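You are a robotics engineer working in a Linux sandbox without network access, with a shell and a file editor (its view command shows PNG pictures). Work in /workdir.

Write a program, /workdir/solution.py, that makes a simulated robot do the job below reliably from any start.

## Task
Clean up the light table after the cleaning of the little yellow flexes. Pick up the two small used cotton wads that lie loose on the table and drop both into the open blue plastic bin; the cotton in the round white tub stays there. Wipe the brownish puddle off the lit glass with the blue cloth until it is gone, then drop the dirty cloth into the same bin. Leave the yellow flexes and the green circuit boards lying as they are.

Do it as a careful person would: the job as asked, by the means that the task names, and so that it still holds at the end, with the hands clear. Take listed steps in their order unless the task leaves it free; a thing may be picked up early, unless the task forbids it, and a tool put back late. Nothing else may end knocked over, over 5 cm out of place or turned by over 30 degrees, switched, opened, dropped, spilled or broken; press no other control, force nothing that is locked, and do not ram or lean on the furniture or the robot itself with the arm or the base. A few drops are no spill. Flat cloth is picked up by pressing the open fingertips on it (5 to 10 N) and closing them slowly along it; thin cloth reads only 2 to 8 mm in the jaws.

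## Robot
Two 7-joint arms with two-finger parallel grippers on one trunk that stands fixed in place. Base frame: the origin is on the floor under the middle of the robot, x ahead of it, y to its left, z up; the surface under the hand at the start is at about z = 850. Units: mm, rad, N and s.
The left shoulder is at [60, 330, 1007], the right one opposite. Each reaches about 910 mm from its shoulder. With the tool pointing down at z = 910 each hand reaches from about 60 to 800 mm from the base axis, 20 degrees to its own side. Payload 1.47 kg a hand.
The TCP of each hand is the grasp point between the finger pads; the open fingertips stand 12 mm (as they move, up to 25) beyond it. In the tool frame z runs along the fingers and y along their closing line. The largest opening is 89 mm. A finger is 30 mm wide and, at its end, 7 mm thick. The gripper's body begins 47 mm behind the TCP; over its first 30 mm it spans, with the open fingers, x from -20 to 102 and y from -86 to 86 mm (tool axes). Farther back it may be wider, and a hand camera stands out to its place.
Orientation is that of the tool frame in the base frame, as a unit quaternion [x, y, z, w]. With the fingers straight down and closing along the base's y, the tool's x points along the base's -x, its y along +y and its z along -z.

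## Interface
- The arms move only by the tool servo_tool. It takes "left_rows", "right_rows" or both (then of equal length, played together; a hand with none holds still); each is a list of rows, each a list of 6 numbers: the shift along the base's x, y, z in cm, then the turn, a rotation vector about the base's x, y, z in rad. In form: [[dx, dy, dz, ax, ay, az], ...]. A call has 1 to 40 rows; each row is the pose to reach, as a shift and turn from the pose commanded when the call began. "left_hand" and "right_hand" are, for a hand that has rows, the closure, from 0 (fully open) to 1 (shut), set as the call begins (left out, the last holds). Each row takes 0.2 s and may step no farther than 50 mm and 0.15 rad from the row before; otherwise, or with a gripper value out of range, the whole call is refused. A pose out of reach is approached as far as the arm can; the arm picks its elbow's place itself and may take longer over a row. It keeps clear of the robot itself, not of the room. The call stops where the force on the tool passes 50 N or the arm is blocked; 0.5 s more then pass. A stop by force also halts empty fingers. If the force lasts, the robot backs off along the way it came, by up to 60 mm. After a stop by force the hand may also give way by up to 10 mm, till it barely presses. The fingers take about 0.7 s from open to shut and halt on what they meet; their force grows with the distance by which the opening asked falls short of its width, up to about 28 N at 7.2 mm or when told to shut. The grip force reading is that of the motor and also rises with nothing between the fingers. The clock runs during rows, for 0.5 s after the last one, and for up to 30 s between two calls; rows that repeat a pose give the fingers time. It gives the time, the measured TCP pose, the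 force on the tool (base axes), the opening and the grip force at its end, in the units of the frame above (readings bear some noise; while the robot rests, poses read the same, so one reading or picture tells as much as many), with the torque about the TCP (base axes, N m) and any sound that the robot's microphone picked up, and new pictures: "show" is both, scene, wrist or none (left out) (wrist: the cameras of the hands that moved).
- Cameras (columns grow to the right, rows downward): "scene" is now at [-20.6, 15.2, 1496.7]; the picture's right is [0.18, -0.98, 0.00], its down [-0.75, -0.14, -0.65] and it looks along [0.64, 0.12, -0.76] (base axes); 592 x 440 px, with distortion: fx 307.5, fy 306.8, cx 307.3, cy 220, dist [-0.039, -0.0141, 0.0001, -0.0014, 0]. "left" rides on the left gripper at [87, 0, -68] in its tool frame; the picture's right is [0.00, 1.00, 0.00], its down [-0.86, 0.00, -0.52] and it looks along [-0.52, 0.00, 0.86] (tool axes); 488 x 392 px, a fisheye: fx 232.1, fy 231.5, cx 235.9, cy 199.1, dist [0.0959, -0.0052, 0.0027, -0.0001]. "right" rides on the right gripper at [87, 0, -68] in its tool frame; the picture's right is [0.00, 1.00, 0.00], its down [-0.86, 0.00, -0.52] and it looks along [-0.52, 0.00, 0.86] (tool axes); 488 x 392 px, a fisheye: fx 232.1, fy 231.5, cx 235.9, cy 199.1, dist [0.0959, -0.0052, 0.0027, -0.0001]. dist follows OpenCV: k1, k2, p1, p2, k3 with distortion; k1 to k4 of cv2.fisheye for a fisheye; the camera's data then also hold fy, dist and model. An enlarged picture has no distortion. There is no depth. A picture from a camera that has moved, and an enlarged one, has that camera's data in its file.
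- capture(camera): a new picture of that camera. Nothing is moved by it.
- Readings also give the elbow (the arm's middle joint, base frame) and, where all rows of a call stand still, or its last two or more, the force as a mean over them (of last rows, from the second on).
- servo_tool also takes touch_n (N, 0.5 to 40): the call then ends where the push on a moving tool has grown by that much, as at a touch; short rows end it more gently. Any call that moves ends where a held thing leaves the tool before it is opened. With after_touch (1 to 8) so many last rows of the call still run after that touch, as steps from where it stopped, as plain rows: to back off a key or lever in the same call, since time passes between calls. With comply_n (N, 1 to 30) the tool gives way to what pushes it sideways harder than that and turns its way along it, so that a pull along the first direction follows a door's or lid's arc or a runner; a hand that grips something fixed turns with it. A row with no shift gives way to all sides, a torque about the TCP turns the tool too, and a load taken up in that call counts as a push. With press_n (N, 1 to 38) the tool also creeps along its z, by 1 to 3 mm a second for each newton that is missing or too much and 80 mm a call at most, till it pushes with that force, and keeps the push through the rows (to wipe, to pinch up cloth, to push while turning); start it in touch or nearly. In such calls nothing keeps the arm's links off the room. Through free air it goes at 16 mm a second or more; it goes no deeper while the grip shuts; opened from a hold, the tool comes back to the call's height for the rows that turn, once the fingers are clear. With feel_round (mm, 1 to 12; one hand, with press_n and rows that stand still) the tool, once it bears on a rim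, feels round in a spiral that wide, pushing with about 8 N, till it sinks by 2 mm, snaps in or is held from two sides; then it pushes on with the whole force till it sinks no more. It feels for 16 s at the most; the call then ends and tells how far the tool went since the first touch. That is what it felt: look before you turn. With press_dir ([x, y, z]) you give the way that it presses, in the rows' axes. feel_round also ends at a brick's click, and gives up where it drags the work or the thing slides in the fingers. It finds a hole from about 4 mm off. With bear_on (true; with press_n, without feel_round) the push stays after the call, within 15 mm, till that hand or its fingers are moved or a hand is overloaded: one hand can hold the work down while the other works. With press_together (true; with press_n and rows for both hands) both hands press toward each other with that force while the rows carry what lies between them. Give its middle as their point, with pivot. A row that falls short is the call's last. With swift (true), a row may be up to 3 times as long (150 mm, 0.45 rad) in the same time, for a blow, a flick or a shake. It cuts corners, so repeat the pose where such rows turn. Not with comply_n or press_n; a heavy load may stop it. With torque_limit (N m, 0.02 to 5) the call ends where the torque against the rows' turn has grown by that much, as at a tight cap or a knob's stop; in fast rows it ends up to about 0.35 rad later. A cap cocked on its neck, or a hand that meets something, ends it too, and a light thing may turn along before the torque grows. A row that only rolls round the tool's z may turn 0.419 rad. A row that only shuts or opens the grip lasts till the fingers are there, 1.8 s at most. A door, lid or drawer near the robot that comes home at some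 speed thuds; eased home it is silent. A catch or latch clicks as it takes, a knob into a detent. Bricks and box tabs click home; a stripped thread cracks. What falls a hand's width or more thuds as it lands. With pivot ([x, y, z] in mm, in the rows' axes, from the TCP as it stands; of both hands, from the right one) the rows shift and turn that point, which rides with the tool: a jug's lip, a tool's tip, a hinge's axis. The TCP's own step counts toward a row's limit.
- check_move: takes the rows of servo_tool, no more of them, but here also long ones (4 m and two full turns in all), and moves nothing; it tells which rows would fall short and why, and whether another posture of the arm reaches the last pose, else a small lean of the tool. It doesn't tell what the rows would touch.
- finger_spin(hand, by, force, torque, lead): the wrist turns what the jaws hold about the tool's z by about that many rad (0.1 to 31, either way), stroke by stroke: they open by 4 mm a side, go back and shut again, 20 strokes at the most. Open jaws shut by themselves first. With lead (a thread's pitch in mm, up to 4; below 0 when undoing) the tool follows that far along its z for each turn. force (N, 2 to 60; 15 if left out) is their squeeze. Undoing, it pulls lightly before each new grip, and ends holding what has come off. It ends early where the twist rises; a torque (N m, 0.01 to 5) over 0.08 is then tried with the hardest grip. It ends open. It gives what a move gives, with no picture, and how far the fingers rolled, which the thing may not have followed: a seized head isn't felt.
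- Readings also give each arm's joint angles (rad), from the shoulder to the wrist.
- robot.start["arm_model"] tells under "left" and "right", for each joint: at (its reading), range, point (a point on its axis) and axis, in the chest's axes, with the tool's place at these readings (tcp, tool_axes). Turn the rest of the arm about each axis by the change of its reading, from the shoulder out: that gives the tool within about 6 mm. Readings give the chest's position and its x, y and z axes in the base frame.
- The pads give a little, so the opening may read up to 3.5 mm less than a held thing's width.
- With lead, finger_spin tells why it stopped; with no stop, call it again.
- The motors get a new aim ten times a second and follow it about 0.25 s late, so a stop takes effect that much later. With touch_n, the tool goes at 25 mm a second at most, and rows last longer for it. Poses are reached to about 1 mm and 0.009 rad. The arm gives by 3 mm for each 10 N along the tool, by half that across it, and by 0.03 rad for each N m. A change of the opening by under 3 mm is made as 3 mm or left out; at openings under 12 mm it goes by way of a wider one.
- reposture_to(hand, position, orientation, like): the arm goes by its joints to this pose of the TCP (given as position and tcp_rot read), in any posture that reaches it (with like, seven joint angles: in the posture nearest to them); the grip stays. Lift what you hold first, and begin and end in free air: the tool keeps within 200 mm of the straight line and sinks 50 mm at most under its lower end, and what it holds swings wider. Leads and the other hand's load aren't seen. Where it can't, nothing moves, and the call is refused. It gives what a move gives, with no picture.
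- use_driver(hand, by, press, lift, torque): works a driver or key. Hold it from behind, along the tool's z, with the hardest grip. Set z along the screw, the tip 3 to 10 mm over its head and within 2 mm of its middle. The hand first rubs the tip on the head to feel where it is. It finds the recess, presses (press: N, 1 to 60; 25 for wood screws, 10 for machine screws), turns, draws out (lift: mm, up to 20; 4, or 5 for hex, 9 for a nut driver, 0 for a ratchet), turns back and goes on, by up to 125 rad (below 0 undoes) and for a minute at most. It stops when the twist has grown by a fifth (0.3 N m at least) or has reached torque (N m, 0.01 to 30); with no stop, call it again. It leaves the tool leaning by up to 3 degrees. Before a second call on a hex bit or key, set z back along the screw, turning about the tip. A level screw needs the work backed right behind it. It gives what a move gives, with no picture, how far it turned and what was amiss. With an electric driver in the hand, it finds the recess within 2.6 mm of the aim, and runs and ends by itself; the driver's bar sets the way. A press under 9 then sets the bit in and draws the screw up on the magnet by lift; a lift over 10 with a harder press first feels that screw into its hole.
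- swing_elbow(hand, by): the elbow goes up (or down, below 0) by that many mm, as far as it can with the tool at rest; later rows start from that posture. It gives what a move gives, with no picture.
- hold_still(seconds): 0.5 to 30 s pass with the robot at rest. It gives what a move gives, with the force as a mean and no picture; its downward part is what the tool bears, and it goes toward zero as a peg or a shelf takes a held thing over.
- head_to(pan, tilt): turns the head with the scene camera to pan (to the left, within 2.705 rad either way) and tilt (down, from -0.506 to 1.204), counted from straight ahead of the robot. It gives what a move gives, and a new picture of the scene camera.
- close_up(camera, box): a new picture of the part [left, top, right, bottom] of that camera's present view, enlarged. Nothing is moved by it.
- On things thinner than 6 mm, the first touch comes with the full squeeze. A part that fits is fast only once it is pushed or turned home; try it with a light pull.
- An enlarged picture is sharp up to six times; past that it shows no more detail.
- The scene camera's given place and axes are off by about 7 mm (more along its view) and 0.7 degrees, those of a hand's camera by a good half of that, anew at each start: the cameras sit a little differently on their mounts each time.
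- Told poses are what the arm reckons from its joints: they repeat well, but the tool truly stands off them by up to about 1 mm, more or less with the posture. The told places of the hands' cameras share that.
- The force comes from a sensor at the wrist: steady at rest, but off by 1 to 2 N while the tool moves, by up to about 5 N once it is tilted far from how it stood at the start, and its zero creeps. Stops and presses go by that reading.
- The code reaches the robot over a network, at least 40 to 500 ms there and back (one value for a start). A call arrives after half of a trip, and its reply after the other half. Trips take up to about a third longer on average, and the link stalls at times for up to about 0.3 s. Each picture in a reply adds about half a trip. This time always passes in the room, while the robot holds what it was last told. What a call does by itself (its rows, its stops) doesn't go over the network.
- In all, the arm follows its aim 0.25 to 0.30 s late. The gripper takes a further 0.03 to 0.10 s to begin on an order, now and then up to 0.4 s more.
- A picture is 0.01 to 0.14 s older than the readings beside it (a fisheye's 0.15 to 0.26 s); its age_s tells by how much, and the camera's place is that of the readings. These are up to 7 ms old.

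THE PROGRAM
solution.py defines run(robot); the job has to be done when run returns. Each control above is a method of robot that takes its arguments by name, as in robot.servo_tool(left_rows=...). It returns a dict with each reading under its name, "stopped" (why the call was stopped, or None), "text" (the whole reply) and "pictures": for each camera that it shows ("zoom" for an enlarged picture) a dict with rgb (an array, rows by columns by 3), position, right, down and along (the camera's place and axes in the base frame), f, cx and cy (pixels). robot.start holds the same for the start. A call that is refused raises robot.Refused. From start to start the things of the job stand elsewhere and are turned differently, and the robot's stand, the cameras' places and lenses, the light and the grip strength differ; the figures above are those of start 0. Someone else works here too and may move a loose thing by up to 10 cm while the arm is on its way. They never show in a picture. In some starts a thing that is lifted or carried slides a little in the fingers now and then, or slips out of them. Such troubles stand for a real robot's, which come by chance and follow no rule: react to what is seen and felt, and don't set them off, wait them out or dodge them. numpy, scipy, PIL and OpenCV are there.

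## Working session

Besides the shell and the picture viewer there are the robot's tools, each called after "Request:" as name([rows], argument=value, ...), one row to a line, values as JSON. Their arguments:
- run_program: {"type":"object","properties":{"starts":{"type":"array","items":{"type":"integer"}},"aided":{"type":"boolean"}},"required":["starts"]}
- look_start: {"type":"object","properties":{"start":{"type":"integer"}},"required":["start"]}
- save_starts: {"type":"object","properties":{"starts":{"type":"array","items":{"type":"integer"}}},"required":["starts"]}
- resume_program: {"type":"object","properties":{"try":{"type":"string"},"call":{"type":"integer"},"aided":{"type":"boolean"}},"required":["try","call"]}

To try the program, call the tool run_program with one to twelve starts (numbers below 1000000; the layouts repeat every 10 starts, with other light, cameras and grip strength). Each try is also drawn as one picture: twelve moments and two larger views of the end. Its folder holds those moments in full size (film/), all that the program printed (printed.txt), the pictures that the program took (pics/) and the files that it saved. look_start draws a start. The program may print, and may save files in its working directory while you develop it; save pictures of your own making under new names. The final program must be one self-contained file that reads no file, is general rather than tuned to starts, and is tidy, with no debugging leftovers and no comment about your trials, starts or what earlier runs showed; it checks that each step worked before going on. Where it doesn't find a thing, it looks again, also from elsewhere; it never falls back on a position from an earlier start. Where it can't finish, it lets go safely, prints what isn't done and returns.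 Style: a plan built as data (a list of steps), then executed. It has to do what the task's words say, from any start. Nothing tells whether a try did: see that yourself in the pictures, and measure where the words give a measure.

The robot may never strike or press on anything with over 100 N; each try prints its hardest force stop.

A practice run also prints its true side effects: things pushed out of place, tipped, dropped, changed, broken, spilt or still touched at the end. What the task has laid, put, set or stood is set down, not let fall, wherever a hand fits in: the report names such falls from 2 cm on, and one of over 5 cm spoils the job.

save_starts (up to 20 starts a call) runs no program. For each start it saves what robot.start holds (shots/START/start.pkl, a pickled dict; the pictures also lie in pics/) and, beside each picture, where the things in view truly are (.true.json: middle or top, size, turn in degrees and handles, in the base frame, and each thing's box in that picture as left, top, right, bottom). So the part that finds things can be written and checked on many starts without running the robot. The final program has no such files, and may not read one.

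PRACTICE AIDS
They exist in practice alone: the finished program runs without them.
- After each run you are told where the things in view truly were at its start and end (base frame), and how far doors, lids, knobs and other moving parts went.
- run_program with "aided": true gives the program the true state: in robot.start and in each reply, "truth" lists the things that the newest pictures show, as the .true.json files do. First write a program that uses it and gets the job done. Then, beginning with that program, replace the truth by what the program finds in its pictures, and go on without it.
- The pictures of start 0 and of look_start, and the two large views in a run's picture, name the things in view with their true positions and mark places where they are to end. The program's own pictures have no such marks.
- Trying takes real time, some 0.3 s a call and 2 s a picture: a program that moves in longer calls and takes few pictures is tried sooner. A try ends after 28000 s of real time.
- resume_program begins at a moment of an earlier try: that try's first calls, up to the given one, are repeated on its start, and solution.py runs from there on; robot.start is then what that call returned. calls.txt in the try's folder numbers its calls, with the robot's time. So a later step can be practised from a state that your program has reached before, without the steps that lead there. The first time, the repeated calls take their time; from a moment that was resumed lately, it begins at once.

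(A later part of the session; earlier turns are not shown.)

```bash
cd /workdir && cat src/80_job.py src/90_plan.py
```

```text
# ---------------------------------------------------------------- the job

class Job:
    """What is known of the table, and the actions and checks that the plan is made of."""

    def __init__(self, robot):
        self.body = Body(robot)
        self.bin = None
        self.bounds = None          # lowest and highest x and y of the table
        self.load = None            # what a hand holds
        self.sightings = []         # places where a wad was seen and which are still to be visited
        self.false_leads = []       # places where a close look showed none
        self.wads_lifted = self.wads_let_go = self.wads_in_bin = 0
        self.puddle = None          # the places that it covered at first
        self.liquid = None          # the places that are still wet
        self.things = None          # the places of what lies near the puddle
        self.cloth_in_bin = False

    # ---- looking over the table

    def get_ready(self):
        for hand in SIDE:
            self.body.make_ready(hand)
        self.survey()

    def park_hands(self):
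        for hand in SIDE:
            self.body.park(hand)

    def survey(self):
        """With both arms aside, find the table and the bin with the head's camera."""
        self.park_hands()
        for pan, tilt in ((0.0, 0.85), (0.4, 0.9), (-0.4, 0.9)):
            pic = self.body.turn_head(pan, tilt)
            view = TopView(pic, (700, 100), (500, 1000), 4.0)
            glass = blobs(view.lit(), 30000 / view.cell ** 2)
            found = find_bin(pic)
            if glass and found:
                lit = view.xy[np.any(glass, axis=0)]
                self.bounds = np.array([lit.min(axis=0) - [340, 40], lit.max(axis=0) + 40])
                self.bin = found
                return pic
        raise Setback("the lit table with the blue bin is not in view")

    def workable(self, xy):
        """Which places are on the table, outside the bin, and near enough to a shoulder."""
        near = [np.linalg.norm(xy - shoulder(hand)[:2], axis=-1) < 770 for hand in SIDE]
        on_top = ((xy > self.bounds[0]) & (xy < self.bounds[1])).all(axis=-1)
        return on_top & (near[0] | near[1]) & ~self.bin.holds(xy)

    def grid(self, step):
        places = np.array(list(product(*(np.arange(*ends, step) for ends in self.bounds.T))))
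        return places[self.workable(places)]

    def head_views(self):
        """Enlarged views of the table from the head, the lit glass first."""
        for x, y in product((640, 330), (-10, 400, -420)):
            if self.workable(square((x, y), 170)[:, :2]).any():
                self.park_hands()
                try:
                    pic = self.body.close_up("scene", square((x, y), (190, 245)))
                except Setback:
                    continue
                yield TopView(pic, (x, y), (220, 270), 1.0, WAD_Z)

    def hand_views(self):
        """Views from above with the hands' cameras: first round the bin, then all over the table."""
        sides = self.bin.world(np.array([[-1, 0], [0, 1], [0, -1], [1, 0]]) * [BIN_LENGTH + 90, BIN_WIDTH + 90] / 2)
        spots = sorted(sides[self.workable(sides)], key=lambda xy: -xy[0])
        spots += sorted(self.grid(200) + 90, key=lambda xy: (xy[1] < 0, abs(xy[1])))
        for xy in spots:
            hand = "left" if xy[1] > 0 else "right"
            try:
                self.body.travel(hand, plan_top_view(hand, xy, 320, self.body.pose(hand)[3], before=30))
            except Setback:
                continue
            yield TopView(self.body.picture(hand), xy, 240, 1.0, WAD_Z)

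    def hand_for(self, *places):
        """The hand that best reaches these places and the bin, for which it can lean farther."""
        def strain(hand):
            reach = [np.linalg.norm(xy - shoulder(hand)[:2]) for xy in places]
            return max(*reach, np.linalg.norm(self.bin.middle - shoulder(hand)[:2]) - 100)
        return min(SIDE, key=strain)

    def look_into_bin(self, hand):
        """Measure the bin's place afresh from above it; gives the picture."""
        for _ in range(4):
            self.body.travel(hand, plan_top_view(hand, self.bin.middle, 385, self.body.pose(hand)[3], before=62), 30)
            pic = self.body.picture(hand)
            found = find_bin(pic)
            if found is None:
                self.survey()
                continue
            shift, self.bin = np.linalg.norm(found.middle - self.bin.middle), found
            if shift < 25:
                return pic
        raise Setback("the bin's place is unsure")

    def bin_floor(self, hand):
        """An enlarged view of the bin's floor from the hand that looks into it, and where the floor lies in it."""
        floor = self.bin.world(square((0, 0), (BIN_LENGTH / 2, BIN_WIDTH / 2))[:, :2])
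        view = TopView(self.body.close_up(hand, at_height(floor, TABLE)), self.bin.middle, 145, 1.0, WAD_Z + 3)
        return view, self.bin.holds(view.xy) & view.seen

    # ---- picking up and letting go

    def approach(self, hand, plan, place):
        """Plan a grasp and go down till just above it; next to the bin, measure the bin first."""
        if self.bin.holds(place, 150):
            self.look_into_bin(hand)
        grasp = plan()
        self.body.travel(hand, grasp.hover, opening=grasp.opening)
        self.body.lower(hand, grasp.near)
        return grasp

    def lift(self, load):
        """Take up what the fingers have shut on, by the way that they came."""
        self.load = load
        self.body.move(load.hand, [load.grasp.near], 10)
        if not self.body.holds_something(load.hand):
            self.body.grip(load.hand, load.grasp.opening)
            self.load = None
        self.body.move(load.hand, [load.grasp.hover], 15)
        self.body.rise(load.hand, load.hang)
        if not self.holds(load.name):
            raise Setback(f"the {load.name} did not come up")

    def holds(self, name):
        if self.load and not self.body.holds_something(self.load.hand):
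            self.load = None
        return self.load is not None and self.load.name == name

    def check_load(self, load):
        if not self.holds(load.name):
            raise Setback(f"the {load.name} has slipped out of the fingers")

    def drop_in_bin(self):
        """Carry the load over the bin, lower it in and let it go."""
        load, hand = self.load, self.load.hand
        self.look_into_bin(hand)
        self.check_load(load)
        hover, deep = plan_drop(hand, self.bin, self.body.pose(hand)[3], load, 45)
        self.body.travel(hand, hover, 25)
        if not bin_is_at(self.body.picture(hand), self.bin):
            raise Setback("the bin has moved")
        self.body.lower(hand, deep)
        for opening in (14, 28, 45):
            self.body.grip(hand, opening, rows=2)
        self.load = None
        self.body.move(hand, [hover], 20)

    def put_back(self):
        """Set the load down where it was picked up."""
        _, hand, grasp, hang, _ = self.load
        self.body.travel(hand, self.over(hand, grasp.hover[:2], grasp.hover[3]), 25)
        self.body.move(hand, [grasp.hover, backed_off(grasp.touch, 12)], 10, touch_n=7)
        self.body.grip(hand, 45)
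        self.load = None
        self.body.move(hand, [grasp.near, grasp.hover], 20)

    def over(self, hand, xy, yaw):
        pose = aloft(hand, xy, yaw, self.load.hang)
        if pose is None:
            raise Setback("that place is out of reach")
        return pose

    # ---- the wads

    def likely_wads(self):
        """Places that may hold a loose wad: the clear ones as they come into view, at last the doubtful ones."""
        while self.sightings:
            yield self.sightings.pop(0)
        self.survey()
        doubtful = []
        for view in itertools.chain(self.head_views(), self.hand_views()):
            for wad in find_wads(view):
                if not self.workable(wad.middle):
                    continue
                if wad.contrast > 2 and not close_to(wad.middle, self.false_leads, 25):
                    self.sightings.append(wad.middle)
                elif not close_to(wad.middle, [other.middle for other in doubtful], 25):
                    doubtful.append(wad)
            while self.sightings:
                yield self.sightings.pop(0)
        for wad in sorted(doubtful, key=lambda wad: -wad.contrast)[:6]:
            yield wad.middle

    def measure_wad(self, hand, guess):
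        """A wad near a place and the things round it, or None.

        It is looked at from above with two yaws: their disagreement tells how the camera sits on the hand.
        """
        looks = []
        for _ in range(5):
            unlike = looks[0][0][3] if looks else None
            pose = plan_top_view(hand, guess, 250, self.body.pose(hand)[3], unlike=unlike)
            self.body.travel(hand, pose, opening=FULL_OPENING)
            view = TopView(self.body.close_up(hand, square(guess, 70)), guess, 75, 0.5, WAD_Z)
            wad = self.nearest_wad(view, guess)
            if wad is None or np.linalg.norm(wad.middle - guess) > (15 if looks else 35):
                wad = wad or self.nearest_wad(TopView(self.body.picture(hand), guess, 160, 1.0, WAD_Z), guess)
                if wad is None:
                    return None
                guess, looks = wad.middle, []
                continue
            guess = wad.middle
            looks.append((pose, wad, self.body.rotation(hand).as_matrix()[:2, :2]))
            if len(looks) == 2:
                (_, first, axes1), (_, second, axes2) = looks
                shift = np.linalg.solve(axes1 - axes2, second.middle - first.middle)
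                self.body.camera_shift[hand][:2] += shift
                things = view.xy[find_things(view) & (distance_from(view.xy, wad.points) > 4)]
                offset = axes2 @ shift
                return wad._replace(middle=wad.middle + offset, points=wad.points + offset), things[::5] + offset
        return None

    def nearest_wad(self, view, xy):
        wads = [wad for wad in find_wads(view) if self.workable(wad.middle)]
        return min(wads, key=lambda wad: np.linalg.norm(wad.middle - xy), default=None)

    def find_a_wad(self):
        """The hand to use, a loose wad and the things round it; None if there is no loose wad."""
        for guess in self.likely_wads():
            hand = self.hand_for(guess)
            measured = self.measure_wad(hand, guess)
            if measured:
                return hand, *measured
            self.false_leads.append(guess)
        return None

    def pick_up_wad(self, hand, wad, things):
        self.sightings = [wad.middle] + [xy for xy in self.sightings if not close_to(xy, [wad.middle], 35)]
        grasp = self.approach(hand, lambda: plan_wad_grasp(hand, self.bin, wad, things), wad.middle)
        if not self.bin.hides(self.body.lens(hand)["position"], at_height(wad.middle, TABLE)):
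            view = TopView(self.body.close_up(hand, square(wad.middle, 45)), wad.middle, 50, 0.5, WAD_Z)
            still = self.nearest_wad(view, wad.middle)
            if still is None or np.linalg.norm(still.middle - wad.middle) > 10:
                raise Setback("the wad has moved")
        self.body.touch_down(hand, grasp.touch, 4)
        self.body.grip(hand, 0, rows=5, press_n=2)
        self.lift(Load("wad", hand, grasp, 0.0, 0.0))
        self.sightings.pop(0)
        self.wads_lifted += 1

    def bin_a_wad(self):
        before = self.wads_in_bin
        if not self.holds("wad"):
            found = self.find_a_wad()
            if found is None:
                self.count_wads(self.hand_for(self.bin.middle))
                self.wads_in_bin = max(self.wads_in_bin, self.wads_let_go)
                if self.wads_in_bin <= before:
                    raise Setback("no loose wad is in view")
                return
            self.pick_up_wad(*found)
        hand = self.load.hand
        self.drop_in_bin()
        self.wads_let_go += 1
        self.count_wads(hand)
        if self.wads_in_bin <= before:
            raise Setback("the wad is not to be seen in the bin")

    def count_wads(self, hand):
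        self.look_into_bin(hand)
        self.wads_in_bin = min(wads_on_floor(*self.bin_floor(hand)), self.wads_lifted)

    # ---- the puddle

    def find_puddle(self):
        self.survey()
        for view in itertools.chain(self.head_views(), self.hand_views()):
            for part in blobs(find_liquid(view) & self.workable(view.xy), 450 / view.cell ** 2)[:2]:
                guess = view.xy[part].mean(axis=0)
                hand = self.hand_for(guess)
                self.body.park(OTHER[hand])
                self.inspect_glass(hand, guess)
                if len(self.liquid) * GLASS_CELL ** 2 > 800:
                    self.puddle = self.liquid
                    return
        raise Setback("no puddle is in view")

    def inspect_glass(self, hand, middle):
        """Look at the glass round a place with a hand's camera, and note the liquid and the things there."""
        self.body.fly(hand, plan_glass_view(hand, self.bin, middle), opening=FULL_OPENING)
        view = TopView(self.body.close_up(hand, square(middle + [40, 0], (110, 150))), middle, 200, GLASS_CELL)
        wet = find_liquid(view) & (np.linalg.norm(view.xy - middle, axis=-1) < 130)
        if view.sample(view.lit() | wet, square(middle, 25)[:, :2]).mean() < 0.6:
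            raise Setback("the glass is hidden there")
        self.liquid = view.xy[np.any([wet & False] + blobs(wet, 30 / GLASS_CELL ** 2), axis=0)]
        self.things = view.xy[find_things(view) & ~grown(wet, 4)][::5]

    def wipe(self):
        if self.puddle is None:
            self.find_puddle()
        middle = self.puddle.mean(axis=0)
        if not self.holds("cloth"):
            self.pick_up_cloth(middle)
        load, hand = self.load, self.load.hand
        if self.bin.holds(middle, 200):
            self.look_into_bin(hand)
        stops = plan_wipe(hand, self.bin, load, self.liquid, self.things)
        first = (stops[0] + stops[-1]) / 2
        self.body.travel(hand, self.over(hand, first[:2] + away_from(self.bin, first[:2]), first[3]), 25)
        self.body.lower(hand, backed_off(first, 22))
        self.check_load(load)
        self.body.touch_down(hand, first, 16)
        lanes = [stops[k:k + 2] for k in range(0, len(stops), 2)]
        way = [stop for k, lane in enumerate(lanes) for stop in (lane[::-1] if k % 2 else lane)]
        for stop in way + way[-2::-1] + [first]:
            pose = np.r_[stop[:2], self.body.pose(hand)[2], stop[3:]]
            stopped = self.body.move(hand, [pose], 11, press_n=6)
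            self.check_load(load)
            if stopped:
                raise Setback(f"the wiping was interrupted ({stopped})")
        self.body.rise(hand, load.hang)
        aside = (330, 260 * SIDE[hand])
        yaw = min(yaws_for(hand, aside), key=lambda yaw: abs(yaw - first[3]))
        self.body.travel(hand, self.over(hand, aside, yaw), 25)
        self.inspect_glass(OTHER[hand], middle)
        if len(self.liquid):
            raise Setback("some of the puddle is left")

    def glass_is_clean(self):
        return self.puddle is not None and not len(self.liquid)

    # ---- the cloth

    def find_the_cloth(self):
        """Roughly where the cloth lies, seen with the head or else with the hands."""
        head = TopView(self.survey(), self.bounds.mean(axis=0), np.ptp(self.bounds, axis=0) / 2, 2.0, TABLE + 2)
        for view in itertools.chain([head], self.hand_views()):
            view.seen &= self.workable(view.xy)
            cloth = find_cloth(view)
            if cloth is not None:
                return cloth.mean(axis=0)
        raise Setback("the cloth is not in view")

    def pick_up_cloth(self, *then):
        if self.load:
            self.put_back()
        guess = self.find_the_cloth()
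        hand = self.hand_for(guess, *then)
        for _ in range(3):
            self.body.travel(hand, plan_top_view(hand, guess, 300, self.body.pose(hand)[3], before=60),
                             opening=FULL_OPENING)
            view = TopView(self.body.picture(hand), guess, 230, 1.5, TABLE + 2)
            view.seen &= ~self.bin.holds(view.xy, -10)
            cloth = find_cloth(view)
            if cloth is None:
                raise Setback("the cloth is not where it was seen")
            shift, guess = np.linalg.norm(cloth.mean(axis=0) - guess), cloth.mean(axis=0)
            if shift < 30:
                break
        things = view.xy[find_things(view) & (distance_from(view.xy, cloth) > 4)][::3]
        grasp = self.approach(hand, lambda: plan_cloth_grasp(hand, self.bin, cloth, things), guess)
        if not self.cloth_is_at(hand, cloth):
            raise Setback("the cloth has moved")
        self.body.touch_down(hand, grasp.touch, 18)
        for opening in [*np.arange(grasp.opening, 25, -13), 22, 12, 0]:
            self.body.grip(hand, opening, press_n=7)
        offsets = cloth - grasp.touch[:2]
        self.lift(Load("cloth", hand, grasp, 10 + np.linalg.norm(offsets, axis=1).max() * 0.8,
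                       np.abs(offsets @ unit(grasp.touch[3])).max()))
        self.body.grip(hand, 0)

    def cloth_is_at(self, hand, cloth):
        """Whether the cloth, as far as the hand's camera sees it, still covers these places."""
        view = TopView(self.body.picture(hand), cloth.mean(axis=0), 170, 2.0, TABLE + 2)
        clear = view.seen & ~self.bin.holds(view.xy, 10)
        expected, seen = (distance_from(view.xy, cloth) < 2) & clear, cloth_blue(view.tones) & clear
        return (expected & seen).sum() > 0.7 * (expected | seen).sum()

    def bin_the_cloth(self):
        if not self.holds("cloth"):
            self.pick_up_cloth()
        hand = self.load.hand
        self.drop_in_bin()
        self.look_into_bin(hand)
        self.cloth_in_bin = cloth_on_floor(*self.bin_floor(hand))
        if not self.cloth_in_bin:
            raise Setback("the cloth is not to be seen in the bin")

    # ---- between tries and at the end

    def recover(self):
        """Bring the hands back into the free air."""
        for hand in SIDE:
            self.body.rise(hand, self.load.hang if self.load and self.load.hand == hand else 0.0)

    def clear_hands(self):
        if self.load and self.holds(self.load.name):
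            self.put_back()
        self.park_hands()

    def hands_are_clear(self):
        return self.load is None and len(self.body.parked) == len(SIDE)


def close_to(xy, places, distance):
    return any(np.linalg.norm(xy - place) < distance for place in places)


def distance_from(xy, points):
    return cKDTree(points).query(xy, distance_upper_bound=30)[0]


# ---------------------------------------------------------------- the plan

Step = namedtuple("Step", "aim action done tries")

PLAN = [
    Step("the table is in view", Job.get_ready, lambda job: job.bin is not None, 2),
    Step("the first cotton wad is in the bin", Job.bin_a_wad, lambda job: job.wads_in_bin >= 1, 6),
    Step("the second cotton wad is in the bin", Job.bin_a_wad, lambda job: job.wads_in_bin >= WAD_COUNT, 6),
    Step("the puddle is wiped off the glass", Job.wipe, Job.glass_is_clean, 7),
    Step("the cloth is in the bin", Job.bin_the_cloth, lambda job: job.cloth_in_bin, 6),
    Step("the hands are clear", Job.clear_hands, Job.hands_are_clear, 2),
]


def carry_out(job, step):
    """Try a step till its check holds; gives whether it does."""
    for attempt in range(step.tries):
        if step.done(job):
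            break
        try:
            if attempt:
                job.recover()
            step.action(job)
        except Setback as setback:
            print(f"Setback: {setback}.")
    return step.done(job)


def run(robot):
    job = Job(robot)
    for step in PLAN:
        print("Done:" if carry_out(job, step) else "NOT done:", step.aim + ".")
```

```bash
cd /workdir && cat dev/build.sh dev/trace.py dev/lg.sh dev/pic.py dev/mont.py dev/io_.py; ls runs | tail -30; ls dev
```

```text
#!/bin/bash
# build.sh: dev/sol.py only; build.sh trace: solution.py with the trace; build.sh go: plain solution.py
cd /workdir; cat src/[0-9]*.py > dev/sol.py; python3 -m py_compile dev/sol.py || exit 1
[ "$1" = go ] && cp dev/sol.py solution.py
[ "$1" = trace ] && cat dev/sol.py dev/trace.py > solution.py
true


# development trace
import time as _time
def _log(*a):
    with open('log.txt', 'a') as f: _print(*a, file=f)
_call = Body.call
def _traced(self, control, **a):
    try: rep = _call(self, control, **a)
    except Setback as e:
        _log('   REFUSED', e); raise
    self.n = getattr(self, 'n', 0) + 1
    h = a.get('hand') or ('left' if 'left_rows' in a else 'right' if 'right_rows' in a else None)
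    if h:
        o = {k: v for k, v in a.items() if k in ('touch_n', 'press_n', h + '_hand')}
        _log(f"{self.n} t={rep['t']} {control[:5]} {h} n={len(a.get(h + '_rows', []))} {o} p={self.pose(h)[:3].round(0)} {self.pose(h)[3:].round(2)} F={rep[h + '_wrist_force']} w={rep[h + '_grip_width']} gf={rep[h + '_finger_force']} el={rep[h + '_elbow'][2]:.0f} j={np.round(rep[h + '_joint angles'], 1).tolist()} {(rep['stopped'] or '')[:130]} {rep.get('sound', '')}")
    else: _log(self.n, control, a)
    for t in rep.get('truth', []):
        if 'fresh' not in t['name'] and 'wad' in t['name'] or 'bin' in t['name'] or 'cloth' in t['name']:
            old = _seen.get(t['name'])
            if old is None or np.linalg.norm(np.subtract(old, t['centre'])) > 3: _log('      TRUTH', t['name'], t['centre'], t.get('yaw', ''))
            _seen[t['name']] = t['centre']
    return rep
_seen = {}
Body.call = _traced
def _brief(r):
    if isinstance(r, Bin): return f"Bin({r.middle.round(1)}, {math.degrees(r.heading) + 90:.0f})"
    if isinstance(r, Wad): return f"Wad({r.middle.round(1)} c={r.contrast:.1f} {r.width:.0f}x{r.length:.0f})"
    if isinstance(r, np.ndarray): return str(r.round(2).tolist()) if r.size < 10 else f"{len(r)} pts at {r.mean(axis=0).round(0) if len(r) else ''}"
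    if isinstance(r, (list, tuple)): return '[' + ', '.join(map(_brief, r)) + ']'
    return str(r)[:60] if not isinstance(r, dict) else 'pic'
def _wrap(f, name):
    def g(*a, **k):
        t = _time.process_time()
        try: r = f(*a, **k)
        except Setback as e:
            _log('   >', name, 'SETBACK', e); raise
        _log('   >', name, _brief(r), f"({_time.process_time() - t:.1f}s)"); return r
    return g
for _n in ('find_bin', 'find_wads', 'find_cloth', 'bin_is_at', 'wads_on_floor', 'cloth_on_floor', 'plan_wad_grasp', 'plan_cloth_grasp', 'plan_drop', 'plan_wipe'):
    globals()[_n] = _wrap(globals()[_n], _n)
for _n in ('measure_wad', 'inspect_glass', 'cloth_is_at', 'pick_up_cloth'):
    setattr(Job, _n, _wrap(getattr(Job, _n), _n))
_print = print
def print(*a):
    _log('#####', *a); _print(*a)
#!/bin/bash
# short view of a log: no plain moves, no joint angles
f=$1/log.txt; shift
grep -v "TRUTH microfibre\|close_up\|capture" $f | sed -e 's/ j=\[[^]]*\]//' -e 's/stopped in row [0-9]* ([a-z]* hand): the force on the tool changed.*/TOUCH/' -e "s/\(_hand': 0\.[0-9][0-9]\)[0-9]*/\1/" -e 's/\(\.[0-9][0-9]\)[0-9][0-9]*/\1/g' | cut -c1-${W:-170}
# pic.py run call...: file names of the pictures taken at those calls of the log
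import sys,re,glob
def pic_of(run):
    calls=[int(l.split()[0]) for l in open(run+'/log.txt') if re.match(r'\d+ (capture|close_up|head_to)',l)]
    files=[f for f in sorted(glob.glob(run+'/pics/*.png')) if '/000_' not in f]
    return dict(zip(calls,files))
if __name__=='__main__':
    m=pic_of(sys.argv[1]); print(' '.join(m[int(c)] for c in sys.argv[2:]))
import sys, cv2, numpy as np
out=sys.argv[1]; cols=int(sys.argv[2]); H=int(sys.argv[3]); ims=[]
for f in sys.argv[4:]:
    im=cv2.imread(f); s=H/im.shape[0]
    im=cv2.resize(im,None,fx=s,fy=s,interpolation=cv2.INTER_AREA if s<1 else cv2.INTER_CUBIC)
    cv2.putText(im,'/'.join(f.split('/')[-3::2])[-30:],(3,14),0,0.45,(0,0,255),1); ims.append(im)
W=max(i.shape[1] for i in ims); H=max(i.shape[0] for i in ims)
rows=(len(ims)+cols-1)//cols; M=np.zeros((rows*H,cols*W,3),np.uint8)
for k,i in enumerate(ims): M[k//cols*H:k//cols*H+i.shape[0],k%cols*W:k%cols*W+i.shape[1]]=i
cv2.imwrite(out,M)
import json, glob, cv2, numpy as np, os
def load(f):
    d = json.load(open(f[:-4] + '.json'))
    d = {k: (np.array(v) if isinstance(v, list) else v) for k, v in d.items()}
    d['rgb'] = cv2.imread(f)[:, :, ::-1].copy(); d['file'] = f
    return d
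def pics(run, pat='*'):
    return [load(f) for f in sorted(glob.glob(f'{run}/pics/{pat}.png'))]
def mont(ims, cols, out, scale=1):
    H = max(i.shape[0] for i in ims); W = max(i.shape[1] for i in ims)
    M = np.zeros(((len(ims) + cols - 1) // cols * H, cols * W, 3), np.uint8)
    for k, i in enumerate(ims):
        if i.ndim == 2: i = np.dstack([i] * 3)
        M[k // cols * H:k // cols * H + i.shape[0], k % cols * W:k % cols * W + i.shape[1]] = i
    if scale != 1: M = cv2.resize(M, None, fx=scale, fy=scale, interpolation=cv2.INTER_AREA if scale < 1 else cv2.INTER_NEAREST)
    cv2.imwrite(out, M[:, :, ::-1])
002_start1
003_start0
004_start0
005_start0
006_start0
007_start5
008_start1
008_start12
008_start15
008_start17
008_start3
008_start8
010_start0
011_start0
012_start1
012_start2
012_start3
012_start5
012_start6
012_start7
012_start8
013_start0
014_start0
015_start0
__pycache__
build.sh
cam.py
io_.py
lg.sh
lib0.py
mont.py
pic.py
sol.py
summ.py
t1.py
t2.py
t3.py
t4.py
t5.py
t6.py
t7.py
trace.py
```

Request:
run_program(starts=[0,5], aided=true)

```text
start 0: the program ran to its end; ended at 246 s after 116 calls; force stops 0; side effects: none; picture: runs/016_start0/film.png
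truly, at the start (base frame, mm): used cotton wad middle [530.0, -161.0, 853.0]; parts bin middle [330.0, 149.0, 912.0], turned 97.0 degrees; cotton wad middle [608.0, 160.0, 854.0]; microfibre cloth middle [343.0, -202.0, 851.0], its own corners [[266.0, -128.0, 851.0], [270.0, -275.0, 851.0], [417.0, -275.0, 851.0], [413.0, -128.0, 851.0]], 100% lying open; driver flex middle [597.0, 203.0, 850.0], turned -28.0 degrees; middle of the flex middle [608.0, 197.0, 850.0], turned to 0.0 degrees (shut 0.0, open 80.0); curled end of the flex middle [620.0, 191.0, 852.0], turned to 1.3 degrees (shut 0.0, open 80.0); driver flex middle [541.0, -349.0, 854.0], turned -94.0 degrees
truly, at the end (base frame, mm): used cotton wad middle [312.0, 142.0, 857.0]; parts bin middle [330.0, 149.0, 912.0], turned 97.0 degrees; cotton wad middle [338.0, 135.0, 859.0]; microfibre cloth middle [318.0, 153.0, 865.0], its own corners [[389.0, 122.0, 855.0], [388.0, 159.0, 857.0], [262.0, 175.0, 855.0], [273.0, 117.0, 855.0]], 37% lying open; driver flex middle [499.0, 564.0, 850.0], turned -18.0 degrees; middle of the flex middle [512.0, 560.0, 850.0], turned to 0.0 degrees (shut 0.0, open 80.0); curled end of the flex middle [525.0, 556.0, 852.0], turned to 1.3 degrees (shut 0.0, open 80.0); middle of the flex middle [540.0, -362.0, 854.0], turned to 0.0 degrees (shut 0.0, open 80.0); driver flex middle [541.0, -349.0, 854.0], turned -94.0 degrees; clear flex box middle [555.0, -360.0, 864.0], turned -90.0 degrees; curled end of the flex middle [573.0, -373.0, 856.0], turned to 1.3 degrees (shut 0.0, open 80.0); middle of the flex middle [572.0, -360.0, 854.0], turned to 0.0 degrees (shut 0.0, open 80.0); driver flex middle [571.0, -347.0, 854.0], turned -87.0 degrees
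truly, parts that move: middle of the flex turns from 0 (shut) to 80 (open) degrees: 0 at the start, 0 to 0 on the way, 0 at the end; curled end of the flex turns from 0 (shut) to 80 (open) degrees: 1.3 at the start, 1.3 to 1.3 on the way, 1.3 at the end; middle of the flex turns from 0 (shut) to 80 (open) degrees: 0 at the start, 0 to 0 on the way, 0 at the end; curled end of the flex turns from 0 (shut) to 80 (open) degrees: 1.3 at the start, 1.3 to 1.3 on the way, 1.3 at the end; curled end of the flex turns from 0 (shut) to 80 (open) degrees: 1.3 at the start, 1.3 to 1.3 on the way, 1.3 at the end; middle of the flex turns from 0 (shut) to 80 (open) degrees: 0 at the start, 0 to 0 on the way, 0 at the end; curled end of the flex turns from 0 (shut) to 80 (open) degrees: 1.3 at the start, 1.3 to 1.3 on the way, 1.3 at the end; middle of the flex turns from 0 (shut) to 80 (open) degrees: 0 at the start, 0 to 0 on the way, 0 at the end
Done: the table is in view.
Done: the first cotton wad is in the bin.
Done: the second cotton wad is in the bin.
Done: the puddle is wiped off the glass.
Done: the cloth is in the bin.
Done: the hands are clear.

start 5: the program ran to its end; ended at 404 s after 189 calls; force stops 0; side effects: none; picture: runs/016_start5/film.png
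truly, at the start (base frame, mm): used cotton wad middle [530.0, -61.0, 853.0]; parts bin middle [572.0, 355.0, 912.0], turned -141.0 degrees; microfibre cloth middle [343.0, -102.0, 851.0], its own corners [[266.0, -28.0, 851.0], [270.0, -175.0, 851.0], [417.0, -175.0, 851.0], [413.0, -28.0, 851.0]], 100% lying open
truly, at the end (base frame, mm): used cotton wad middle [570.0, 326.0, 857.0]; parts bin middle [572.0, 355.0, 912.0], turned -141.0 degrees; cotton wad middle [664.0, 253.0, 854.0]; microfibre cloth middle [579.0, 335.0, 865.0], its own corners [[588.0, 265.0, 855.0], [645.0, 301.0, 855.0], [564.0, 404.0, 855.0], [536.0, 356.0, 855.0]], 37% lying open
truly, parts that move: tweezer leg turns from 0 (shut) to 4 (open) degrees: -0 at the start, -0 to -0 on the way, -0 at the end; solvent dish slides from 0 (shut) to 6 (open) mm: -0 at the start, -0 to -0 on the way, -0 at the end; dispenser lid turns from 0 (shut) to 115 (open) degrees: 115 at the start, 115 to 115 on the way, 115 at the end; middle of the flex turns from 0 (shut) to 80 (open) degrees: 0 at the start, 0 to 0 on the way, 0 at the end; middle of the flex turns from 0 (shut) to 80 (open) degrees: 0 at the start, 0 to 0 on the way, 0 at the end; middle of the flex turns from 0 (shut) to 80 (open) degrees: 0 at the start, 0 to 0 on the way, 0 at the end; curled end of the flex turns from 0 (shut) to 80 (open) degrees: 1.3 at the start, 1.3 to 1.3 on the way, 1.3 at the end; curled end of the flex turns from 0 (shut) to 80 (open) degrees: 1.3 at the start, 1.3 to 1.3 on the way, 1.3 at the end
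Done: the table is in view.
Setback: the left arm does not get there (None).
Done: the first cotton wad is in the bin.
Setback: the wad did not come up.
Setback: the wad did not come up.
Setback: the wad did not come up.
Setback: there is no room for the hand there.
Setback: there is no room for the hand there.
Setback: there is no room for the hand there.
NOT done: the second cotton wad is in the bin.
Done: the puddle is wiped off the glass.
Done: the cloth is in the bin.
Done: the hands are clear.
```

```bash
cd /workdir && W=190 dev/lg.sh runs/016_start5 | head -130
```

```text
1 t=2.1 servo left n=7 {'left_hand': 1.0} p=[ 290.  450. 1190.] [0.55 0.   0.  ] F=[-0.3, -0.2, -0.2] w=0.0 gf=22.8 el=1229  
      TRUTH used cotton wad [530.0, -61.0, 853.0] 
      TRUTH parts bin [572.0, 355.0, 912.0] -141.0
2 t=6.8 repos left n=0 {} p=[ 289.  451. 1191.] [ 0.55  0.   -0.  ] F=[-0.3, 0.2, -0.3] w=0.0 gf=23.0 el=1219  
3 t=8.2 servo left n=3 {'left_hand': 1.0} p=[ 289.  450. 1190.] [ 0.55 -0.   -0.  ] F=[-0.1, 0.1, 0.0] w=0.0 gf=22.7 el=1219  
4 t=10.9 servo right n=10 {'right_hand': 1.0} p=[ 289. -450. 1190.] [-0.55  0.   -0.  ] F=[0.0, 0.6, 0.1] w=0.0 gf=22.5 el=1250  
5 t=16.3 repos right n=0 {} p=[ 289. -450. 1190.] [-0.55  0.   -0.  ] F=[-0.3, 0.6, -0.1] w=0.0 gf=23.6 el=1247  
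6 t=17.7 servo right n=3 {'right_hand': 1.0} p=[ 289. -450. 1190.] [-0.55  0.   -0.  ] F=[-0.3, 0.8, -0.1] w=0.0 gf=22.5 el=1247  
7 head_to {'pan': 0.0, 'tilt': 0.85}
   > find_bin Bin([584.8 377.6], 220) (0.5s)
##### Done: the table is in view.
8 head_to {'pan': 0.0, 'tilt': 0.85}
   > find_bin Bin([586.9 377.4], 220) (0.8s)
      TRUTH cotton wad [666.0, 250.0, 854.0] 
   > find_wads [Wad([538.4 -51.1] c=4.8 22x24)] (1.1s)
10 t=27.6 servo left n=16 {'left_hand': 0.0} p=[ 614.   -8. 1032.] [0.52 0.01 0.  ] F=[0.1, -0.1, 0.2] w=88.8 gf=0.0 el=1186  
   > find_wads [Wad([530.  -62.4] c=1.7 19x20)] (0.1s)
12 t=31.6 servo left n=14 {'left_hand': 0.0} p=[ 486.   13. 1032.] [ 2.1   0.   -0.01] F=[-0.2, -0.2, -0.1] w=88.8 gf=0.1 el=1276  
   > find_wads [Wad([530.2 -61. ] c=1.4 20x20)] (0.1s)
   > measure_wad [Wad([529.4 -61.6] c=1.4 20x20), []] (0.4s)
   > plan_wad_grasp [[529.71, -61.05, 1031.0, -0.52, 0.0, 0.0], [529.71, -61.05, 898.24, -0.52, 0.0, 0.0], [529.71, -61.05, 874.24, -0.52, 0.0, 0.0], 38.83] (0.0s)
14 t=37.4 servo left n=22 {'left_hand': 0.56} p=[ 529.  -61. 1031.] [-0.53  0.    0.  ] F=[0.1, 0.0, 0.0] w=38.8 gf=0.0 el=1237  
15 t=43.7 servo left n=15 {'touch_n': 7} p=[530. -61. 899.] [-0.52  0.   -0.  ] F=[-0.4, 0.2, 0.0] w=38.8 gf=0.1 el=1230  
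   > find_wads [Wad([523.3 -58.7] c=1.7 19x21)] (0.1s)
17 t=47.8 servo left n=18 {'touch_n': 2.5} p=[530. -61. 874.] [-0.52  0.   -0.  ] F=[-0.1, 0.0, 0.6] w=39.2 gf=0.1 el=1225 TOUCH
18 t=50.6 servo left n=5 {'left_hand': 1.0, 'press_n': 2} p=[530. -61. 874.] [-0.52  0.   -0.  ] F=[-0.1, 0.2, 2.4] w=0.4 gf=27.8 el=1225  
      TRUTH used cotton wad [531.0, -62.0, 857.0] 
19 t=52.2 servo left n=4 {} p=[530. -61. 897.] [-0.52 -0.    0.  ] F=[-0.2, -0.1, 0.2] w=0.4 gf=28.3 el=1229  
      TRUTH used cotton wad [532.0, -61.0, 879.0] 
20 t=54.9 servo left n=10 {} p=[ 530.  -61. 1032.] [-0.52 -0.    0.  ] F=[-0.3, 0.1, 0.0] w=0.4 gf=28.1 el=1236  
      TRUTH used cotton wad [531.0, -62.0, 1014.0] 
21 t=59.2 servo left n=17 {} p=[ 611.  384. 1167.] [0.26 0.01 0.  ] F=[-0.4, 0.2, 0.0] w=0.4 gf=27.9 el=1254  
      TRUTH used cotton wad [613.0, 384.0, 1150.0] 
   REFUSED reposture_to was refused: it found no way there; nothing moved
22 t=62.6 servo left n=12 {} p=[ 290.  450. 1190.] [ 0.55 -0.    0.  ] F=[-0.3, -0.3, -0.1] w=0.4 gf=27.5 el=1238  
      TRUTH used cotton wad [291.0, 451.0, 1173.0] 
   REFUSED reposture_to was refused: it found no way there; nothing moved
23 t=66.2 servo left n=12 {} p=[ 611.  384. 1167.] [0.26 0.   0.  ] F=[-0.3, 0.2, 0.4] w=0.4 gf=27.6 el=1255  
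      TRUTH used cotton wad [613.0, 384.0, 1150.0] 
   REFUSED reposture_to was refused: it found no way there; nothing moved
24 t=69.6 servo left n=12 {} p=[ 290.  450. 1190.] [ 0.55 -0.    0.  ] F=[-0.1, 0.1, 0.2] w=0.4 gf=28.1 el=1239  
      TRUTH used cotton wad [291.0, 451.0, 1173.0] 
   REFUSED reposture_to was refused: it found no way there; nothing moved
25 t=73.1 servo left n=12 {} p=[ 612.  384. 1168.] [ 0.26  0.   -0.  ] F=[-0.4, 0.0, 0.1] w=0.4 gf=27.9 el=1253  
      TRUTH used cotton wad [613.0, 385.0, 1151.0] 
   REFUSED reposture_to was refused: it found no way there; nothing moved
26 t=76.6 servo left n=12 {} p=[ 290.  450. 1190.] [ 0.55 -0.   -0.  ] F=[-0.2, -0.5, -0.2] w=0.4 gf=27.5 el=1239  
      TRUTH used cotton wad [291.0, 451.0, 1173.0] 
   REFUSED reposture_to was refused: it found no way there; nothing moved
27 t=80.0 servo left n=12 {} p=[ 612.  384. 1166.] [0.26 0.   0.  ] F=[-0.4, 0.5, -0.2] w=0.4 gf=27.8 el=1254  
      TRUTH used cotton wad [613.0, 385.0, 1150.0] 
   REFUSED reposture_to was refused: it found no way there; nothing moved
28 t=83.4 servo left n=12 {} p=[ 290.  450. 1190.] [ 0.55 -0.   -0.  ] F=[-0.8, -0.2, -0.2] w=0.4 gf=28.1 el=1239  
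      TRUTH used cotton wad [291.0, 451.0, 1174.0] 
   REFUSED reposture_to was refused: it found no way there; nothing moved
##### Setback: the left arm does not get there (None).
29 t=87.0 servo left n=12 {} p=[ 609.  390. 1167.] [ 0.52  0.   -0.  ] F=[-0.7, -0.2, 0.1] w=0.4 gf=27.5 el=1244  
      TRUTH used cotton wad [610.0, 390.0, 1151.0] 
   REFUSED reposture_to was refused: it found no way there; nothing moved
30 t=90.5 servo left n=12 {} p=[ 289.  450. 1190.] [0.55 0.   0.01] F=[-0.4, -0.1, -0.2] w=0.4 gf=27.4 el=1234  
      TRUTH used cotton wad [290.0, 451.0, 1174.0] 
   REFUSED reposture_to was refused: it found no way there; nothing moved
31 t=94.0 servo left n=12 {} p=[ 609.  390. 1167.] [ 0.52 -0.   -0.  ] F=[-0.3, 0.1, -0.2] w=0.4 gf=28.4 el=1239  
      TRUTH used cotton wad [610.0, 391.0, 1152.0] 
   > find_bin Bin([569.  352.3], 219) (0.4s)
33 t=96.1 servo left n=3 {} p=[ 591.  365. 1167.] [ 0.53  0.   -0.  ] F=[-0.4, 0.2, -0.5] w=0.4 gf=27.7 el=1260  
      TRUTH used cotton wad [592.0, 366.0, 1151.0] 
   > find_bin Bin([568.1 351.9], 219) (0.4s)
   > plan_drop [[577.65, 340.35, 1031.0, 0.69, 0.0, 0.0], [577.65, 340.35, 935.0, 0.69, 0.0, 0.0]] (0.0s)
35 t=99.1 servo left n=7 {} p=[ 578.  340. 1031.] [0.68 0.   0.  ] F=[-0.4, 0.3, -0.1] w=0.4 gf=28.0 el=1279  
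      TRUTH used cotton wad [579.0, 342.0, 1016.0] 
   > bin_is_at True (0.1s)
37 t=104.3 servo left n=11 {'touch_n': 7} p=[578. 340. 935.] [0.68 0.   0.  ] F=[-0.7, 0.2, -0.1] w=0.4 gf=28.1 el=1267  
      TRUTH used cotton wad [579.0, 341.0, 919.0] 
38 t=105.7 servo left n=2 {'left_hand': 0.84} p=[578. 340. 935.] [0.68 0.   0.  ] F=[-0.7, 0.3, -0.1] w=13.6 gf=0.3 el=1267  
39 t=107.0 servo left n=2 {'left_hand': 0.68} p=[578. 340. 935.] [0.68 0.   0.  ] F=[-0.8, 0.2, -0.3] w=27.6 gf=0.0 el=1267  
      TRUTH used cotton wad [570.0, 326.0, 857.0] 
40 t=108.4 servo left n=2 {'left_hand': 0.49} p=[578. 340. 935.] [0.68 0.   0.  ] F=[-0.6, 0.0, -0.1] w=44.4 gf=0.1 el=1267  
41 t=110.4 servo left n=6 {} p=[ 577.  340. 1032.] [ 0.69 -0.   -0.  ] F=[0.0, -0.1, -0.3] w=44.4 gf=0.0 el=1279  
42 t=112.4 servo left n=6 {} p=[ 585.  370. 1166.] [ 0.78 -0.    0.  ] F=[-0.7, 0.1, -0.2] w=44.4 gf=0.0 el=1260  
   > find_bin Bin([568.3 351.2], 219) (0.3s)
   > wads_on_floor 1 (0.0s)
##### Done: the first cotton wad is in the bin.
45 t=115.8 servo left n=8 {} p=[ 290.  450. 1190.] [ 0.55  0.   -0.  ] F=[-0.6, -0.3, -0.5] w=44.4 gf=0.0 el=1221  
46 head_to {'pan': 0.0, 'tilt': 0.85}
   > find_bin Bin([585.8 377.6], 220) (0.4s)
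   > find_wads [] (1.0s)
   > find_wads [] (0.5s)
   > find_wads [] (0.4s)
   > find_wads [Wad([ 163.6 -172.2] c=1.3 27x29)] (0.3s)
   > find_wads [] (0.2s)
   > find_wads [Wad([ 164. -172.] c=1.3 28x28)] (0.1s)
53 t=125.8 servo left n=13 {} p=[ 663.  303. 1102.] [2.09 0.   0.  ] F=[-0.3, 0.4, -0.2] w=44.4 gf=0.1 el=1215  
   > find_wads [Wad([667.3 248.7] c=7.5 19x23), Wad([572.  325.4] c=1.2 20x21)] (0.5s)
55 t=128.3 servo left n=4 {'left_hand': 0.0} p=[ 624.  324. 1032.] [ 2.1  0.  -0. ] F=[-0.2, -0.2, -0.1] w=88.8 gf=0.1 el=1257  
   > find_wads [Wad([665.3 249.6] c=7.7 17x28)] (0.2s)
57 t=132.4 servo left n=14 {'left_hand': 0.0} p=[ 590.  207. 1031.] [ 3.67  0.   -0.  ] F=[-0.4, 0.2, -0.4] w=88.8 gf=0.1 el=1250  
   > find_wads [Wad([665.3 249.6] c=7.6 19x27)] (0.1s)
   > measure_wad [Wad([665.3 249.6] c=7.6 19x27), 703 pts at [694. 253.]] (0.4s)
59 t=135.7 servo left n=9 {} p=[ 565.  364. 1168.] [ 3.67 -0.   -0.  ] F=[-0.5, 0.1, -0.1] w=88.8 gf=0.0 el=1267  
   > find_bin Bin([569.9 357.1], 218) (0.3s)
61 t=137.5 servo left n=2 {} p=[ 548.  345. 1167.] [ 3.67 -0.    0.  ] F=[-0.2, -0.1, 0.1] w=88.8 gf=0.0 el=1279  
   > find_bin Bin([570.8 356.9], 219) (0.4s)
   > plan_wad_grasp [[683.56, 206.95, 1031.0, 2.36, 0.0, 0.0], [667.61, 226.76, 907.08, 2.36, 0.0, 0.45], [667.61, 237.2, 885.47, 2.36, 0.0, 0.45], 42.39] (1.7s)
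63 t=143.1 servo left n=12 {'left_hand': 0.52} p=[ 683.  207. 1031.] [2.36 0.   0.  ] F=[-0.3, 0.0, -0.1] w=42.4 gf=0.1 el=1195  
64 t=149.2 servo left n=14 {'touch_n': 7} p=[668. 228. 908.] [2.35 0.   0.45] F=[-0.4, -0.1, 0.4] w=42.4 gf=0.1 el=1163  
   > find_wads [Wad([670.3 245.2] c=6.3 23x27)] (0.1s)
66 t=153.5 servo left n=18 {'touch_n': 2.5} p=[668. 238. 884.] [ 2.36 -0.01  0.45] F=[-0.7, -0.4, 0.6] w=42.4 gf=0.1 el=1157 TOUCH
67 t=155.6 servo left n=5 {'left_hand': 1.0, 'press_n': 2} p=[668. 239. 881.] [ 2.36 -0.01  0.45] F=[-0.4, -0.6, 0.3] w=0.0 gf=22.5 el=1155  
68 t=157.2 servo left n=4 {} p=[668. 228. 907.] [2.36 0.   0.45] F=[-0.1, -0.1, 0.2] w=0.0 gf=23.3 el=1162  
69 t=159.0 servo left n=3 {'left_hand': 0.52} p=[668. 228. 907.] [2.36 0.   0.45] F=[-0.2, 0.0, 0.5] w=42.0 gf=0.1 el=1162  
70 t=161.8 servo left n=10 {} p=[ 683.  207. 1031.] [2.36 0.   0.01] F=[-0.2, -0.2, 0.0] w=42.0 gf=0.0 el=1194  
##### Setback: the wad did not come up.
71 t=163.7 servo left n=5 {'left_hand': 0.0} p=[ 604.  311. 1032.] [ 2.36 -0.   -0.01] F=[-0.2, -0.4, 0.1] w=88.8 gf=0.0 el=1266  
   > find_wads [Wad([665.4 249.6] c=7.8 17x28)] (0.1s)
73 t=167.9 servo left n=14 {'left_hand': 0.0} p=[ 604.  188. 1032.] [ 3.93 -0.    0.  ] F=[-0.7, -0.1, -0.2] w=88.8 gf=0.0 el=1234  
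   > find_wads [Wad([665.1 249.8] c=7.6 19x26)] (0.1s)
   > measure_wad [Wad([665.1 249.5] c=7.6 19x26), 644 pts at [692. 247.]] (0.4s)
75 t=170.8 servo left n=8 {} p=[ 553.  340. 1167.] [ 3.93 -0.    0.  ] F=[-0.7, -0.1, 0.0] w=88.8 gf=0.2 el=1272  
   > find_bin Bin([570.1 356.9], 219) (0.4s)
   > plan_wad_grasp [[683.0, 207.06, 1031.0, 2.36, 0.0, 0.0], [667.29, 226.57, 907.08, 2.36, 0.0, 0.45], [667.29, 237.0, 885.47, 2.36, 0.0, 0.45], 42.04] (2.4s)
77 t=177.5 servo left n=14 {'left_hand': 0.52} p=[ 683.  207. 1031.] [ 2.36 -0.   -0.  ] F=[-0.5, -0.3, -0.1] w=42.0 gf=0.1 el=1193  
78 t=183.6 servo left n=14 {'touch_n': 7} p=[668. 227. 907.] [ 2.36 -0.    0.45] F=[-0.3, -0.4, 0.6] w=42.0 gf=0.1 el=1160  
   > find_wads [Wad([669.8 245.7] c=6.1 24x27)] (0.1s)
80 t=187.8 servo left n=17 {'touch_n': 2.5} p=[667. 238. 884.] [2.35 0.01 0.45] F=[-0.5, -0.2, 1.2] w=42.0 gf=0.1 el=1159 TOUCH
81 t=190.0 servo left n=5 {'left_hand': 1.0, 'press_n': 2} p=[667. 240. 882.] [2.35 0.01 0.45] F=[-0.2, -0.3, 0.5] w=0.0 gf=16.2 el=1158  
82 t=191.6 servo left n=4 {} p=[668. 226. 907.] [ 2.36 -0.    0.45] F=[-0.1, -0.2, 0.3] w=0.0 gf=15.6 el=1160  
83 t=193.7 servo left n=3 {'left_hand': 0.52} p=[668. 226. 907.] [ 2.36 -0.    0.45] F=[-0.3, -0.2, 0.4] w=41.6 gf=0.1 el=1160  
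84 t=196.5 servo left n=10 {} p=[ 683.  207. 1031.] [ 2.36  0.   -0.  ] F=[-0.5, -0.2, 0.3] w=41.6 gf=0.0 el=1195  
##### Setback: the wad did not come up.
```

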